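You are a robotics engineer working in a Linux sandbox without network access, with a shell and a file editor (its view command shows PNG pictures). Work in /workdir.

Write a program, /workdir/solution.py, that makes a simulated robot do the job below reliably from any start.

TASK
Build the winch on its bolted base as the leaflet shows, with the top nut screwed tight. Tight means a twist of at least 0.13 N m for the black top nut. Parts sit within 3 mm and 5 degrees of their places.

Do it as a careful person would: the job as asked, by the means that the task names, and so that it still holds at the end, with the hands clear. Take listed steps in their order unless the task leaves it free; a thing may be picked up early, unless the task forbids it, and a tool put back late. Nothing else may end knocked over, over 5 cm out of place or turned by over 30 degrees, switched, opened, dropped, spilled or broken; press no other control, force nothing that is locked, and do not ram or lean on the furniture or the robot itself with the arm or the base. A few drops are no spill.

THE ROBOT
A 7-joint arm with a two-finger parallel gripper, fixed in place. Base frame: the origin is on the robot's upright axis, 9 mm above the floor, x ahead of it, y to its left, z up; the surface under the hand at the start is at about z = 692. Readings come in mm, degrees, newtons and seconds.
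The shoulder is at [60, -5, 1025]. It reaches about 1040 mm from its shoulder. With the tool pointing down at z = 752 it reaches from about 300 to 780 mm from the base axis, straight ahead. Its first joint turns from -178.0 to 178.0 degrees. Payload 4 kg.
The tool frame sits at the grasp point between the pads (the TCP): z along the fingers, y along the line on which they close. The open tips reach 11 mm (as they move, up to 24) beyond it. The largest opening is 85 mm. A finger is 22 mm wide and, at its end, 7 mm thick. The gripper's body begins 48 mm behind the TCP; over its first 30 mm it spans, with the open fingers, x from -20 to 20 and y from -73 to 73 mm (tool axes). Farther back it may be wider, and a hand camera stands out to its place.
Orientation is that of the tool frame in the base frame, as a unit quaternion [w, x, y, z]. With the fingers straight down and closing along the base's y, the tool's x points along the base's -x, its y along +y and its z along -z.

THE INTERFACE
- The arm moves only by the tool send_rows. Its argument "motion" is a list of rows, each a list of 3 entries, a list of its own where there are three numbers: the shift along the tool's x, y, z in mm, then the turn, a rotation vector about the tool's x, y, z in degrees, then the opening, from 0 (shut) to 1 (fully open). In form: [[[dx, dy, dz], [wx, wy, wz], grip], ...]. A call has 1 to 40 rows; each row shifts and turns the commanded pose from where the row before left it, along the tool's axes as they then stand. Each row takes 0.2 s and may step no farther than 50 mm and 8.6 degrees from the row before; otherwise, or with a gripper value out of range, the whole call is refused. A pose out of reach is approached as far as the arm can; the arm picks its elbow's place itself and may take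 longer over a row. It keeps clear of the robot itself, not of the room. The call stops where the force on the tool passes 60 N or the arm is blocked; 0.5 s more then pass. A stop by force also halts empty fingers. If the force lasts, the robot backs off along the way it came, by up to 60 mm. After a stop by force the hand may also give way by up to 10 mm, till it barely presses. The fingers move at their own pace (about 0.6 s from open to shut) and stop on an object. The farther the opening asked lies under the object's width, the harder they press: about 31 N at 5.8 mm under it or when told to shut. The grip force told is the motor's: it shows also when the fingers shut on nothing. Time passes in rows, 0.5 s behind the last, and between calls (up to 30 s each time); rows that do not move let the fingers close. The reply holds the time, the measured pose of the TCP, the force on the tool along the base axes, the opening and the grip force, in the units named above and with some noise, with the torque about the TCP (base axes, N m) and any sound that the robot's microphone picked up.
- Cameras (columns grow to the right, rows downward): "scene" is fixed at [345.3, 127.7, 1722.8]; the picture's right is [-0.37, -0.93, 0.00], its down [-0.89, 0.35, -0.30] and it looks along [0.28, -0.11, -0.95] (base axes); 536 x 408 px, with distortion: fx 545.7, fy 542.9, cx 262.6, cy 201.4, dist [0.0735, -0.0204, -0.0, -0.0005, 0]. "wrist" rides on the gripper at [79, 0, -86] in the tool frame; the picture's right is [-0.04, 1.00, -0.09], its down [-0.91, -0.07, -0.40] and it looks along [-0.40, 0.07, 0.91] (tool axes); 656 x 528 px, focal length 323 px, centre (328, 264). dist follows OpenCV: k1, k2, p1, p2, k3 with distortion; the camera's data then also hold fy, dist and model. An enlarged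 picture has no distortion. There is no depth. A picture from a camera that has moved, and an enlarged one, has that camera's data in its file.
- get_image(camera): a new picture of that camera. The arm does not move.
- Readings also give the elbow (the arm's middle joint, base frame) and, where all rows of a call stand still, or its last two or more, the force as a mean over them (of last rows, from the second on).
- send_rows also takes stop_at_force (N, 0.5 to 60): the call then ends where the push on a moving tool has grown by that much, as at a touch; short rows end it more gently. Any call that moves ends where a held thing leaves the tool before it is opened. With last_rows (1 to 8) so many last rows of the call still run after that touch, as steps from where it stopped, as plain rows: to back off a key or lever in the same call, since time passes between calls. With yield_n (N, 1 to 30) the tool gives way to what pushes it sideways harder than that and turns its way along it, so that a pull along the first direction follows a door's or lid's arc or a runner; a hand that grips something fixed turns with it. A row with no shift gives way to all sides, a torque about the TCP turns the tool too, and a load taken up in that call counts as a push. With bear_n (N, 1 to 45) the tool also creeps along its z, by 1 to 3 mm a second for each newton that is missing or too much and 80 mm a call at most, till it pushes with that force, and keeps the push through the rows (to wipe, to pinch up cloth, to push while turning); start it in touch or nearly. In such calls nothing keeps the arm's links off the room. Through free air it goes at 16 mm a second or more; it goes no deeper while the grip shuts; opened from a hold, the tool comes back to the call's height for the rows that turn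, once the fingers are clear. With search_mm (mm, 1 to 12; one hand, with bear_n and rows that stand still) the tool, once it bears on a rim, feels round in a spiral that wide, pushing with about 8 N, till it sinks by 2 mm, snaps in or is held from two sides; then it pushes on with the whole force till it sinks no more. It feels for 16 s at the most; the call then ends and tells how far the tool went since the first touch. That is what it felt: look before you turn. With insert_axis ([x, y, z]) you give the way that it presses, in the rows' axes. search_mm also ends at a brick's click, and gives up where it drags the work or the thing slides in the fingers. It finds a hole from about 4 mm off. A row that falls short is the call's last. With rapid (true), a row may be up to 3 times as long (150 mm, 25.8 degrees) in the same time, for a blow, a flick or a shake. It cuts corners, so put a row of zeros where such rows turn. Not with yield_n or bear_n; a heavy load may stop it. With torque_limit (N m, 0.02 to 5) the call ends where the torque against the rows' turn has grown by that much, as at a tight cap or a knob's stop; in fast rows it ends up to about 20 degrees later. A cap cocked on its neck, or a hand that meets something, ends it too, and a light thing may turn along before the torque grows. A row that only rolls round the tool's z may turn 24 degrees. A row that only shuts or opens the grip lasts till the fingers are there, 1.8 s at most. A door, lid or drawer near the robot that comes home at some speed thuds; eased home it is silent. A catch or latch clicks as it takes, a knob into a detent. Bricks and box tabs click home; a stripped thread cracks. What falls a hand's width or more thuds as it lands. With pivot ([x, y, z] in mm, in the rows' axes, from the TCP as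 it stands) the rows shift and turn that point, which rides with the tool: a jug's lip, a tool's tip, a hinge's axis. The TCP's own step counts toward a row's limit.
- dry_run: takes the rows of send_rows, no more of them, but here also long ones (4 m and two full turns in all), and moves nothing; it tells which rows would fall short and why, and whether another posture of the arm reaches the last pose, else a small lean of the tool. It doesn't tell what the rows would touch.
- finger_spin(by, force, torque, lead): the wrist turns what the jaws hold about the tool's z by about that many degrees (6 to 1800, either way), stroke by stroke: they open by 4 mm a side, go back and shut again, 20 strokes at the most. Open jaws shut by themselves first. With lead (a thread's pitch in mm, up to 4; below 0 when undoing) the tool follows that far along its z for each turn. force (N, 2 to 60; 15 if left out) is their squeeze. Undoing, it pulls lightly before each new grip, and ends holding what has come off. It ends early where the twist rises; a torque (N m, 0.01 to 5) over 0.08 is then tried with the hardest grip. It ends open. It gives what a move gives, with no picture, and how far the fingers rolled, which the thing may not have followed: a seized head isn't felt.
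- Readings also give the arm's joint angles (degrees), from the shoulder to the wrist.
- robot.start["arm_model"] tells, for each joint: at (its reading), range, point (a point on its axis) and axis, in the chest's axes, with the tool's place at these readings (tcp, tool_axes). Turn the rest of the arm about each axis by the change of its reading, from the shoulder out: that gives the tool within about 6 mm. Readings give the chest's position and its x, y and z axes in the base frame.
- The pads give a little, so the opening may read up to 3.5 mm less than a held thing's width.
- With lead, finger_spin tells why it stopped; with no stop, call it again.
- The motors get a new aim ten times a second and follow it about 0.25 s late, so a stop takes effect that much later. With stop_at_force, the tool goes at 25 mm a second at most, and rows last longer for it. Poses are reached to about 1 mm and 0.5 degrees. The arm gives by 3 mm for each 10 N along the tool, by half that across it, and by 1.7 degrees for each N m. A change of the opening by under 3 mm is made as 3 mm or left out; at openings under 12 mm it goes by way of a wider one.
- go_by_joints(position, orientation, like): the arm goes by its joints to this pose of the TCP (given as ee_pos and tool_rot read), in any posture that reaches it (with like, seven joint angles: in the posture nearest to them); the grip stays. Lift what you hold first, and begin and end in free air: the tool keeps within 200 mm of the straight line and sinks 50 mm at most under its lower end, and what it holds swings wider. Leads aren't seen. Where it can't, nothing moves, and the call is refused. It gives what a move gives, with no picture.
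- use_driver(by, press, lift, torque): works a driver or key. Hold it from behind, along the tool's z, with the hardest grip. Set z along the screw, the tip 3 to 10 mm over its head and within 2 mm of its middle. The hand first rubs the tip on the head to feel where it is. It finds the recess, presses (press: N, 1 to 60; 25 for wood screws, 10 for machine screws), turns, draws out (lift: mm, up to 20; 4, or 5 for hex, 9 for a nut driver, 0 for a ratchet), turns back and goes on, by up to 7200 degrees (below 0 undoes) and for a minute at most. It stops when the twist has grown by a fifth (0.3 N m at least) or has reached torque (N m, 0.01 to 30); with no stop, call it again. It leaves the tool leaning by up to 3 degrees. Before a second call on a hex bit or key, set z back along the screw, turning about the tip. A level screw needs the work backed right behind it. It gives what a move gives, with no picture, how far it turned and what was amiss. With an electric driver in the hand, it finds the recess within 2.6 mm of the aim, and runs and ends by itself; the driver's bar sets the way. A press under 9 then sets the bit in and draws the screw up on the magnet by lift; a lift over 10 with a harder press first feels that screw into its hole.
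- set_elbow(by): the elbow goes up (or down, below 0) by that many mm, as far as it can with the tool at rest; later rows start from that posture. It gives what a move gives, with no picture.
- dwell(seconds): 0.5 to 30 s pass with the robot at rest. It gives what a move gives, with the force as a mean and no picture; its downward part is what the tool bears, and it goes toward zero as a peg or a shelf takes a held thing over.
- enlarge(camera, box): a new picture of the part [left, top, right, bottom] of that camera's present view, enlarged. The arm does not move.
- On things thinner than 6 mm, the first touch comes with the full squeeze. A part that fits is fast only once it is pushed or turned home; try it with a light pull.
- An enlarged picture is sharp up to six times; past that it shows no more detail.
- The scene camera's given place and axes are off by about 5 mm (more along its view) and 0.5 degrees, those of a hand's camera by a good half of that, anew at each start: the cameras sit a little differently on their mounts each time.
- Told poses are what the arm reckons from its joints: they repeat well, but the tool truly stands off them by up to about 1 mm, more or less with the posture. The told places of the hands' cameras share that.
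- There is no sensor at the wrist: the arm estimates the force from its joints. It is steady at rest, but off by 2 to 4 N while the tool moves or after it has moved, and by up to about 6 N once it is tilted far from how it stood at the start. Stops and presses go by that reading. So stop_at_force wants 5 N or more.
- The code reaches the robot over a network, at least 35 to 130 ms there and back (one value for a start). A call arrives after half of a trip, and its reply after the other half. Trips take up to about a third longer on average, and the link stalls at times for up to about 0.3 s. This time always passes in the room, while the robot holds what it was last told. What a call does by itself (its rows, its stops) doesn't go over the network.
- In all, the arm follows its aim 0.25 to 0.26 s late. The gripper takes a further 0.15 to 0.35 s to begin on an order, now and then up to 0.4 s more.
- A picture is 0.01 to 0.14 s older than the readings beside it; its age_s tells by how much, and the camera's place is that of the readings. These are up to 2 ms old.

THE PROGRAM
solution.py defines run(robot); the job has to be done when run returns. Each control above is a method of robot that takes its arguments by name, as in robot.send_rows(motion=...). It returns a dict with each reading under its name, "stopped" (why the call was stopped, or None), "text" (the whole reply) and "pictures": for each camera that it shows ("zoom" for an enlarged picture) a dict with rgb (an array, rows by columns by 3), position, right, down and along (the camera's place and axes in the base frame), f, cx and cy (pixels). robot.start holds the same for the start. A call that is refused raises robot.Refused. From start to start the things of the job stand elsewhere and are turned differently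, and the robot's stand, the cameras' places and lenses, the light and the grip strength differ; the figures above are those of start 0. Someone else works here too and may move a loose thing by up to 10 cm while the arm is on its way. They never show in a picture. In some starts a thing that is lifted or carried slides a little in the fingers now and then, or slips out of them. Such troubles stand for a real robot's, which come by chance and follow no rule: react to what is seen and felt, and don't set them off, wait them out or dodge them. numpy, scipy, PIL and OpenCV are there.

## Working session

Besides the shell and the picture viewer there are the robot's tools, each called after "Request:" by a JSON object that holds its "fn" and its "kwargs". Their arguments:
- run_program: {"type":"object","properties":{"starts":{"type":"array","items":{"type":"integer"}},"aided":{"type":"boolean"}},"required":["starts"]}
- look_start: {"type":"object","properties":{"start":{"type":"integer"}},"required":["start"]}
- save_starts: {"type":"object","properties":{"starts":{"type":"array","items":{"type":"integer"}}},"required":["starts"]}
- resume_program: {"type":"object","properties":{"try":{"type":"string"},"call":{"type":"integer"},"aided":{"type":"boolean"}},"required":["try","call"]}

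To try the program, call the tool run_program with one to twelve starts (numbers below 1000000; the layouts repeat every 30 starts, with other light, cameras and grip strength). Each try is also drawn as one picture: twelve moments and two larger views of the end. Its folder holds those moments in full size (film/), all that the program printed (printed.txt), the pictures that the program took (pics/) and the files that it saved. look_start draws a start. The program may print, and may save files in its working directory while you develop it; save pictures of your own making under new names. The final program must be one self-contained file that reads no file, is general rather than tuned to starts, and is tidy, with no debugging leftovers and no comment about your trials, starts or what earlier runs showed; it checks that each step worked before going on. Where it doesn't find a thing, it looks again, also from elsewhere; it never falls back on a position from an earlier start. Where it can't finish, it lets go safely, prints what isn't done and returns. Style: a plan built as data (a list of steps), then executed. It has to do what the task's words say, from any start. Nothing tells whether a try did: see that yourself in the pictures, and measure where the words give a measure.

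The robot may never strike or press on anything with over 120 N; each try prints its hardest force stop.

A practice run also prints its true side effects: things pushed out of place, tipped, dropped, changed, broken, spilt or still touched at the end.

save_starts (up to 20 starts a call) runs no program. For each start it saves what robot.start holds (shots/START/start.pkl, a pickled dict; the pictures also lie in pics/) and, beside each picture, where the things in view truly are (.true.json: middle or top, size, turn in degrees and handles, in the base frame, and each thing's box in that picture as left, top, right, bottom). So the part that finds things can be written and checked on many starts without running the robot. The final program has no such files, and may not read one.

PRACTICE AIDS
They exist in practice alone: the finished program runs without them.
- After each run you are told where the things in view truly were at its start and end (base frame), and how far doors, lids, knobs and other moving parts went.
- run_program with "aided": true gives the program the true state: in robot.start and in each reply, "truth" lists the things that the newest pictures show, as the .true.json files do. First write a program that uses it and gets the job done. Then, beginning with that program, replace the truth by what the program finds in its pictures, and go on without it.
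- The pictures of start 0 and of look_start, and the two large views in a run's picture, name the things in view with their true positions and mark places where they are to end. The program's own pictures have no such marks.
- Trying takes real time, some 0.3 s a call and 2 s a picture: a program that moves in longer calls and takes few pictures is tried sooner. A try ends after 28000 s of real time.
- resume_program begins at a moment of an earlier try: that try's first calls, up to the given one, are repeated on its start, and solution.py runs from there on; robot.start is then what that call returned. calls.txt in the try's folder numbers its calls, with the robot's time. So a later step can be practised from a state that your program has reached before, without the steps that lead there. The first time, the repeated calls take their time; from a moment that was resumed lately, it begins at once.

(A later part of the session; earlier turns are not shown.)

```bash
cd /workdir && ls src/parts tools tmp runs | head -120 && wc -l src/parts/* && cat tools/build.sh src/dev.py
```

```text
runs:
001_start0
003_start0
004_start0
005_start0
006_start2
007_start0
008_start0
009_start0
010_start0
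011_start0
012_start0
012_start1
012_start10
012_start11
012_start2
012_start3
012_start5
012_start7
012_start8
012_start9
013_start0
013_start1
013_start10
013_start11
013_start2
013_start3
013_start4
013_start5
013_start6
013_start7
013_start8
013_start9

src/parts:
00_head.py
10_hand.py
20_shapes.py
30_vision.py
35_find.py
40_arm.py
50_bench.py

tmp:
a.png
b.png
base0.pkl
base1.pkl
base10.pkl
base11.pkl
base2.pkl
base3.pkl
base5.pkl
base7.pkl
base8.pkl
base9.pkl
c.png
c1.py
cal_013_start0.pkl
cal_013_start1.pkl
cal_013_start10.pkl
cal_013_start11.pkl
cal_013_start2.pkl
cal_013_start3.pkl
cal_013_start4.pkl
cal_013_start5.pkl
cal_013_start7.pkl
cal_013_start9.pkl
found0.pkl
found1.pkl
found10.pkl
found11.pkl
found2.pkl
found3.pkl
found4.pkl
found5.pkl
found7.pkl
found9.pkl
m1.py
m2.py
m3.py
m4.py
m5.py
o1.txt
o2.txt
run_cal.py
t1.py
t2.py
t3.py
t4.py
t5.py
t6.py
t7.py

tools:
build.sh
draw.py
fit0.py
load.py
mont.py
offl.py
showshots.py
truths.py
  110 src/parts/00_head.py
   96 src/parts/10_hand.py
  168 src/parts/20_shapes.py
  265 src/parts/30_vision.py
  174 src/parts/35_find.py
   73 src/parts/40_arm.py
  150 src/parts/50_bench.py
 1036 total
#!/bin/bash
# build.sh [extra.py ...] : src/main.py = parts; solution.py = main + extras + recorder.  build.sh final : solution.py = parts without lines marked #DBG
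cd /workdir; (cat src/parts/*.py; echo; echo "dbg = lambda *a: None") > src/main.py
if [ "$1" = final ]; then cat src/parts/*.py | grep -v '#DBG' > solution.py; elif [ "$1" != main ]; then cat src/main.py "$@" src/dev.py > solution.py; fi
python3 -m py_compile solution.py src/main.py


_real_run = run
def run(robot):
    import pickle, time
    log = []
    def strip(r):
        return {k: ({c: {a: b for a, b in p.items() if a != 'rgb'} for c, p in v.items()} if k == 'pictures' else v) for k, v in r.items()}
    class Rec:
        start = robot.start
        Refused = robot.Refused
        def __getattr__(self, name):
            def call(**kw):
                try:
                    r = getattr(robot, name)(**kw)
                except robot.Refused as e:
                    log.append((name, kw, str(e))); print('  #%d REFUSED' % (len(log) - 1), name, str(e)[:150]); raise
                log.append((name, kw, strip(r)))
                odd = [l for l in r['text'].split('\n') if any(w in l for w in ('sound', 'thud', 'crack', 'reach', 'left'))]
                if odd: print('  #%d' % (len(log) - 1), odd)
                return r
            return call
    log.append(('start', {}, strip(robot.start)))
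    globals()['dbg'] = lambda *a: print('  #%d' % (len(log) - 1), *a)
    t0 = time.time()
    try:
        _real_run(Rec())
    finally:
        pickle.dump(log, open('log.pkl', 'wb'))
        print(' ' * 2500)
        print('real %.0f s, cpu %.0f s' % (time.time() - t0, time.process_time()), globals().get('SUMMARY', ''))
```

```bash
cd /workdir && cat src/parts/00_head.py src/parts/10_hand.py src/parts/20_shapes.py
```

```text
"""Builds the sheet winch on its bolted base, in the order of the leaflet.

Lengths are in mm and angles in degrees. The things are found by fitting their shapes to the
edges in pictures of the hand camera, which is first calibrated on the top of the winch's post.
"""
from collections import namedtuple
from functools import cached_property, lru_cache
from itertools import product

import cv2
import numpy as np
from scipy import ndimage
from scipy.spatial.transform import Rotation


class Trouble(Exception):
    """A step didn't work; it may be tried again."""


class Slipped(Trouble):
    """The held part has left the fingers."""


# ---------------------------------------------------------------- geometry

UP = np.array([0.0, 0.0, 1.0])


def turn(vector):
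    return Rotation.from_rotvec(vector, degrees=True).as_matrix()


def turn_vector(matrix):
    return Rotation.from_matrix(matrix).as_rotvec(degrees=True)


def wrap(angle):
    return (angle + 180.0) % 360.0 - 180.0


def heading(vector):
    return float(np.degrees(np.arctan2(vector[1], vector[0])))


def polar(radius, angle, z=0.0):
    return np.array([radius * np.cos(np.radians(angle)), radius * np.sin(np.radians(angle)), z])


def length(vectors):
    return np.linalg.norm(vectors, axis=-1)


def unit(vectors):
    return vectors / np.maximum(length(vectors), 1e-9)[..., None]


def angle_between(a, b):
    return float(np.degrees(np.arccos(np.clip(unit(a) @ unit(b), -1, 1))))


def swing(a, b):
    """The smallest turn that takes direction a to direction b."""
    return turn(unit(np.cross(a, b)) * angle_between(a, b))


def steps(reach, step):
    """Evenly spaced values from -reach to reach, with zero among them."""
    count = int(np.ceil(reach / step))
    return np.arange(-count, count + 1) * float(step)


def grid(*axes):
    return np.stack(np.meshgrid(*axes, indexing="ij"), -1).reshape(-1, len(axes))


def pointing_down(yaw, tilt=0.0):
    """Tool axes with the camera's side toward yaw and the fingers tipped that way by tilt."""
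    return turn([0, 0, yaw]) @ np.diag([1.0, -1.0, -1.0]) @ turn([0, tilt, 0])


class Pose:
    """A place p and axes R."""

    def __init__(self, p, R=None):
        self.p = np.array(p, float)
        self.R = np.eye(3) if R is None else np.array(R, float)

    def __matmul__(self, other):
        return Pose(self.apply(other.p), self.R @ other.R)

    def apply(self, points):
        return np.asarray(points) @ self.R.T + self.p

    def inverse(self):
        return Pose(-self.R.T @ self.p, self.R.T)

    def shifted(self, by):
        return Pose(self.p + by, self.R)

    def at_height(self, z):
        return Pose([self.p[0], self.p[1], z], self.R)

    @property
    def yaw(self):
        return heading(self.R[:, 0])

    @property
    def lean(self):
        return angle_between(self.R[:, 2], UP)


# ---------------------------------------------------------------- the robot's own shape

FULL_GAP = 85.0
PAD_HALF_WIDTH = 11.0
SHOULDER = np.array([60.0, 0.0, 1025.0])
UPPER_ARM, FOREARM, WRIST_TO_TCP = 420.8, 314.4, 309.5


def tip_reach(gap):
    """How far the finger tips stand beyond the TCP at this opening."""
    return 24.3 - 57.15 + np.sqrt(57.15 ** 2 - (gap / 2 - 5.2) ** 2)


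def wedge(near, far):
    """The corners of a block between two rectangles, each given as (x0, x1, y0, y1, z)."""
    return np.array([[[[x, y, face[4]] for y in face[2:4]] for x in face[:2]] for face in (near, far)], float)


def finger_blocks(gap):
    half, tip = gap / 2, tip_reach(gap)
    knuckle = (-15, 15, half - 2, half + 32, tip - 47)
    link = (-20, 20, half * 0.75 - 2, half + 34, tip - 57)
    finger = [wedge((-11, 11, half, half + 7.5, tip), (-11, 11, half, half + 7.5, tip - 38)),
              wedge((-8, 8, half + 7, half + 13, tip - 5.5), (-8, 8, half + 7, half + 14, tip - 38)),
              wedge((-15, 15, half, half + 16, tip - 38), knuckle),
              wedge(knuckle, link),
              wedge(link, (-20, 20, 6, 72, -85))]
    palm = wedge((-15, 15, -24, 24, -48), (-15, 15, -42, 42, -85))
    return finger + [block * [1, -1, 1] for block in finger] + [palm]


BODY_BLOCKS = [wedge((-15, 15, -72, 72, -85), (-15, 15, -72, 72, -100)),
               wedge((-38, 38, -38, 38, -100), (-44, 44, -44, 44, -310)),
               wedge((-53, -28, -18, 18, -85), (-53, -28, -18, 18, -122)),
               wedge((64, 104, -22, 22, -78), (38, 106, -22, 22, -120)),
               wedge((30, 82, -46, 46, -143), (30, 82, -46, 46, -168))]


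def block_points(block, spacing):
    """Points all over the faces of a block."""
    ramps = []
    for axis in range(3):
        t = np.linspace(0, 1, int(length(np.diff(block, axis=axis)).max() / spacing) + 2)
        ramps.append(np.stack([1 - t, t], 1))
    points = np.einsum("ai,bj,ck,ijkx->abcx", *ramps, block)
    outside = np.ones(points.shape[:3], bool)
    outside[1:-1, 1:-1, 1:-1] = False
    return points[outside]


@lru_cache(maxsize=None)
def hand_points(gap, spacing=3.0):
    """Points on the hand at this opening, in the tool frame; they lie closest on the finger tips."""
    fingers = [block_points(b, spacing * (1 if b[..., 2].max() > 0 else 2.3)) for b in finger_blocks(gap)]
    return np.concatenate(fingers + [block_points(b, 10 + spacing) for b in BODY_BLOCKS])


def arm_joints(tool):
    """The places of elbow and wrist with the elbow up, or None where the tool is out of reach."""
    wrist = tool.apply([0, 0, -WRIST_TO_TCP])
    span = length(wrist - SHOULDER)
    if not 265 < span < 722 or length(wrist[:2] - SHOULDER[:2]) < 200:
        return None
    along = unit(wrist - SHOULDER)
    run_out = (UPPER_ARM ** 2 - FOREARM ** 2 + span ** 2) / (2 * span)
    elbow = SHOULDER + along * run_out + unit(UP - along * along[2]) * np.sqrt(UPPER_ARM ** 2 - run_out ** 2)
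    return (elbow, wrist) if angle_between(wrist - elbow, tool.R[:, 2]) < 110 else None


def azimuth(point):
    return heading(point[:2] - SHOULDER[:2])


def twist(tool):
    """The tool's yaw against the arm's direction; the last joint is mid-range at zero."""
    return wrap(tool.yaw - azimuth(tool.p))


def way(start, end, step=40.0):
    """Poses from start to end that go round the shoulder and keep the last joint in its range."""
    sweep = wrap(azimuth(end.p) - azimuth(start.p))
    spin = sweep + twist(end) - twist(start)
    first, last = (turn([0, 0, -pose.yaw]) @ pose.R for pose in (start, end))
    tip = turn_vector(first.T @ last)
    radii = [length(pose.p[:2] - SHOULDER[:2]) for pose in (start, end)]
    rise = end.p[2] - start.p[2]
    distance = length([np.radians(sweep) * max(radii), radii[1] - radii[0], rise])
    count = max(1, int(np.ceil(max(distance / step, (abs(spin) + length(tip)) / 7.5))))
    poses = []
    for t in np.arange(1, count + 1) / count:
        place = polar(radii[0] + t * (radii[1] - radii[0]), azimuth(start.p) + t * sweep, start.p[2] + t * rise)
        axes = turn([0, 0, start.yaw + t * spin]) @ first @ turn(t * tip)
        poses.append(Pose(place + SHOULDER * [1, 1, 0], axes))
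    return poses



# ---------------------------------------------------------------- the things' shapes

class Section:
    """A flat figure within closed outlines; tells the signed distance of points from it."""
    CELL, BORDER = 0.25, 20.0

    def __init__(self, outlines):
        corners = np.concatenate(outlines)
        self.origin = corners.min(0) - self.BORDER
        self.size = ((corners.max(0) + self.BORDER - self.origin) / self.CELL).astype(int)
        inside = np.zeros(self.size[::-1], np.uint8)
        cv2.fillPoly(inside, [np.rint((line - self.origin) / self.CELL).astype(np.int32) for line in outlines], 1)
        outer, inner = (cv2.distanceTransform(side, cv2.DIST_L2, 5) for side in (1 - inside, inside))
        self.field = (outer - inner) * self.CELL

    def distance(self, points):
        cells = np.rint((points - self.origin) / self.CELL).astype(int)
        within = np.clip(cells, 0, self.size - 1)
        return self.field[within[..., 1], within[..., 0]] + length(cells - within) * self.CELL


def circle(radius, count=48, start=0.0, end=360.0):
    angles = np.radians(np.linspace(start, end, count, endpoint=end - start < 360))
    return np.stack([np.cos(angles), np.sin(angles)], 1) * np.reshape(radius, (-1, 1))


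def rectangle(x0, x1, half_width):
    return np.array([[x0, -half_width], [x1, -half_width], [x1, half_width], [x0, half_width]], float)


def raised(points, z):
    return np.column_stack([points, np.broadcast_to(z, len(points))])


class Turned:
    """A profile of (radius, height) corners, turned about an upright axis."""

    def __init__(self, *profile, at=(0.0, 0.0)):
        self.profile = np.array(profile, float)
        self.at = np.array([at[0], at[1], 0.0])
        self.section = Section([self.profile])

    def distance(self, points):
        points = points - self.at
        return self.section.distance(np.stack([length(points[..., :2]), points[..., 2]], -1))

    def edges(self, eye):
        """Points and directions of the rims, and of the flanks' outlines as the eye sees them."""
        for radius, z in self.profile[self.profile[:, 0] > 0]:
            ring = circle(1.0, int(np.clip(radius * 4, 16, 72)))
            yield raised(ring * radius, z) + self.at, raised(ring[:, ::-1] * [-1, 1], 0.0)
        eye = eye - self.at
        for a, b in zip(self.profile, self.profile[1:]):
            if b[1] - a[1] > 10:
                grazing = (a[0] + (eye[2] - a[1]) * (b[0] - a[0]) / (b[1] - a[1])) / max(length(eye[:2]), 1e-6)
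                line = np.linspace(a, b, int(length(b - a) / 3) + 2)[1:-1]
                for side in (-1, 1) if abs(grazing) < 0.9 else ():
                    axes = np.array([polar(1.0, heading(eye) + side * np.degrees(np.arccos(grazing))), UP])
                    yield line @ axes + self.at, np.tile(unit(b - a) @ axes, (len(line), 1))


class Prism:
    """A flat figure, with or without holes, between two heights."""

    def __init__(self, bottom, top, *outlines):
        self.bottom, self.top, self.outlines = bottom, top, outlines
        self.section = Section(outlines)

    def distance(self, points):
        across = self.section.distance(points[..., :2])
        along = np.maximum(self.bottom - points[..., 2], points[..., 2] - self.top)
        return np.hypot(across.clip(0), along.clip(0)) + np.minimum(np.maximum(across, along), 0)

    def edges(self, _eye):
        """Points and directions of the upper and lower rims."""
        for outline in self.outlines:
            sides = np.roll(outline, -1, 0) - outline
            counts = np.clip(length(sides) / 1.5, 1, 30).astype(int)
            shares = np.concatenate([(np.arange(count) + 0.5) / count for count in counts])
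            starts, sides = np.repeat(outline, counts, 0), np.repeat(sides, counts, 0)
            for z in (self.bottom, self.top):
                yield raised(starts + sides * shares[:, None], z), raised(unit(sides), 0.0)


def tube(bore, radius, height):
    return Turned((bore, 0), (radius, 0), (radius, height), (bore, height))


def cog(teeth, root, tip):
    corners = [(root, -0.29), (tip, -0.13), (tip, 0.13), (root, 0.29)]
    return np.array([polar(r, (tooth + share) * 360 / teeth)[:2] for tooth in range(teeth) for r, share in corners])


# A kind of thing at its usual size; the whole set is scaled by what the base measures.
# face: radius and height of a circle on its top; colour: how that looks;
# grip: the width where it is held, and the least and greatest height of the pads' lower end.
Kind = namedtuple("Kind", "name pieces face colour grip", defaults=(None, None, None))

PLATE_TOP, DISC_TOP, POST_TOP, PIN_TOP, PIN_OFFSET = 11.0, 19.0, 116.0, 31.1, 37.2
DISC = Kind("disc", [Turned((0, PLATE_TOP), (62.7, PLATE_TOP), (62.7, 17), (60.8, DISC_TOP), (0, DISC_TOP))])
POST = Kind("post", [Turned((6.14, 33), (11.8, 33), (11.9, 114.3), (10.36, POST_TOP), (7.33, POST_TOP), (6.14, 114.45))])
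PINS = [Turned((0, 17), (3.8, 17), (3.8, 30.1), (2.8, PIN_TOP), (0, PIN_TOP), at=(side * PIN_OFFSET, 0))
        for side in (-1, 1)]
CASTING = Kind("casting", [*DISC.pieces, *POST.pieces, *PINS, Turned((0, 17), (18.6, 17), (18.6, 32.2), (0, 32.2))])
BASE = Kind("base", [*CASTING.pieces, Prism(0, PLATE_TOP, rectangle(-83, 83, 83)),
                     *(Turned((0, 17), (4.4, 19.2), (0, 21), at=polar(47.3, a)) for a in (60, 120, 240, 300))])
HOLDER = Kind("parts holder", [
    Prism(0, 11, rectangle(-113, 113, 34.5)),
    Turned((0, 9), (16, 9), (16, 18.5), (11, 18.5), (11, 23), (0, 23), at=(-78.6, 0)),
    Turned((0, 9), (16, 9), (16, 31), (11, 31), (11, 37), (0, 37), at=(-3, 0)),
    Turned((6.5, 9), (16, 9), (16, 39), (6.5, 39), at=(86, 0))])

GEAR = Kind("brass gear", [Prism(0, 11.4, cog(16, 14.05, 16.7), circle(4.2, 24))], (10, 11.4), "yellow", (33.3, 2, 5))
WASHER = Kind("white thrust washer", [tube(12.3, 21.6, 3.6)], (17, 3.6), "bright", (43.2, -3.5, -1))
BEARING = Kind("roller bearing", [tube(12.4, 16.6, 15.3)], (14.5, 15.3), "dark", (33.2, 2, 7))
SPACER = Kind("blue spacer", [tube(12.2, 16.1, 9.2)], (14.2, 9.2), "blue", (32.2, 1.5, 3.5))
DRUM = Kind("winch drum", [Turned((56, 0), (59.8, 0), (59.8, 13.2), (56.9, 17), (28.5, 35), (29, 56.2), (17.1, 56.2),
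                                  (17.1, 16), (56, 12))], (23, 56.2), "dark", (57.5, 40, 46))
LOWER_JAW = Kind("black lower jaw", [Turned((12, 0), (37.2, 0), (37.2, 2), (21.6, 4), (21.6, 12.8), (20.6, 13.8),
                                            (12, 13.8))], (16.5, 13.8), "dark", (43.2, 6.5, 8))
RED_RING = Kind("red stripper ring", [tube(22.3, 26.5, 8.2)], (24.4, 8.2), "red", (53, 2, 4))
UPPER_JAW = Kind("silver upper jaw", [Turned((12, 0), (37.3, 0), (37.3, 2.5), (36.2, 4.3), (19.7, 4.3), (19.4, 11.2),
                                             (12, 11.3))], (16, 11.3), "bright", (39, 5.8, 7))
FEEDER = Kind("feeder arm", [
    Prism(0, 7, np.vstack([circle(19.5, 56, 26, 334), [[45.5, -8.5], [45.5, 8.5]]]), circle(12.3)),
    Prism(-19, 1, rectangle(39.5, 45.5, 8.5))], (16, 7), "bright", (39, 1.2, 3))
NUT = Kind("black top nut", [tube(12.9, 18.3, 12.2)], (15.6, 12.2), "dark", (36.6, 3, 6))
SPINDLE = Kind("winch spindle", [Turned((0, 0), (5.8, 0), (5.8, 58.5), (10.8, 58.5), (10.8, 76.2), (9.8, 77.2),
                                        (0, 77.2))], (8.5, 77.2), "bright", (21.6, 66.5, 70))


class Thing:
    """A thing of some kind at its pose, and at the scale of this winch."""

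    def __init__(self, kind, pose, scale):
        self.kind, self.pose, self.scale = kind, pose, np.array(scale, float)

    def at(self, pose):
        return Thing(self.kind, pose, self.scale)

    def place(self, points):
        return self.pose.apply(np.asarray(points) * self.scale)

    def own(self, points):
        return self.pose.inverse().apply(points) / self.scale

    def distance(self, points):
        points = self.own(points)
        return np.min([piece.distance(points) for piece in self.kind.pieces], 0) * self.scale.min()

    def edges(self, eye):
        """The edges' points and directions in the thing's own frame."""
        lines = [line for piece in self.kind.pieces for line in piece.edges(self.own(eye))]
        return [np.concatenate(half) for half in zip(*lines)]

    @cached_property
    def outline(self):
        return self.place(self.edges(self.place([1000, 0, 0]))[0])

    @cached_property
    def bounds(self):
        return self.outline.min(0), self.outline.max(0)

    @property
    def top(self):
        return self.place([0, 0, self.kind.face[1]])
```

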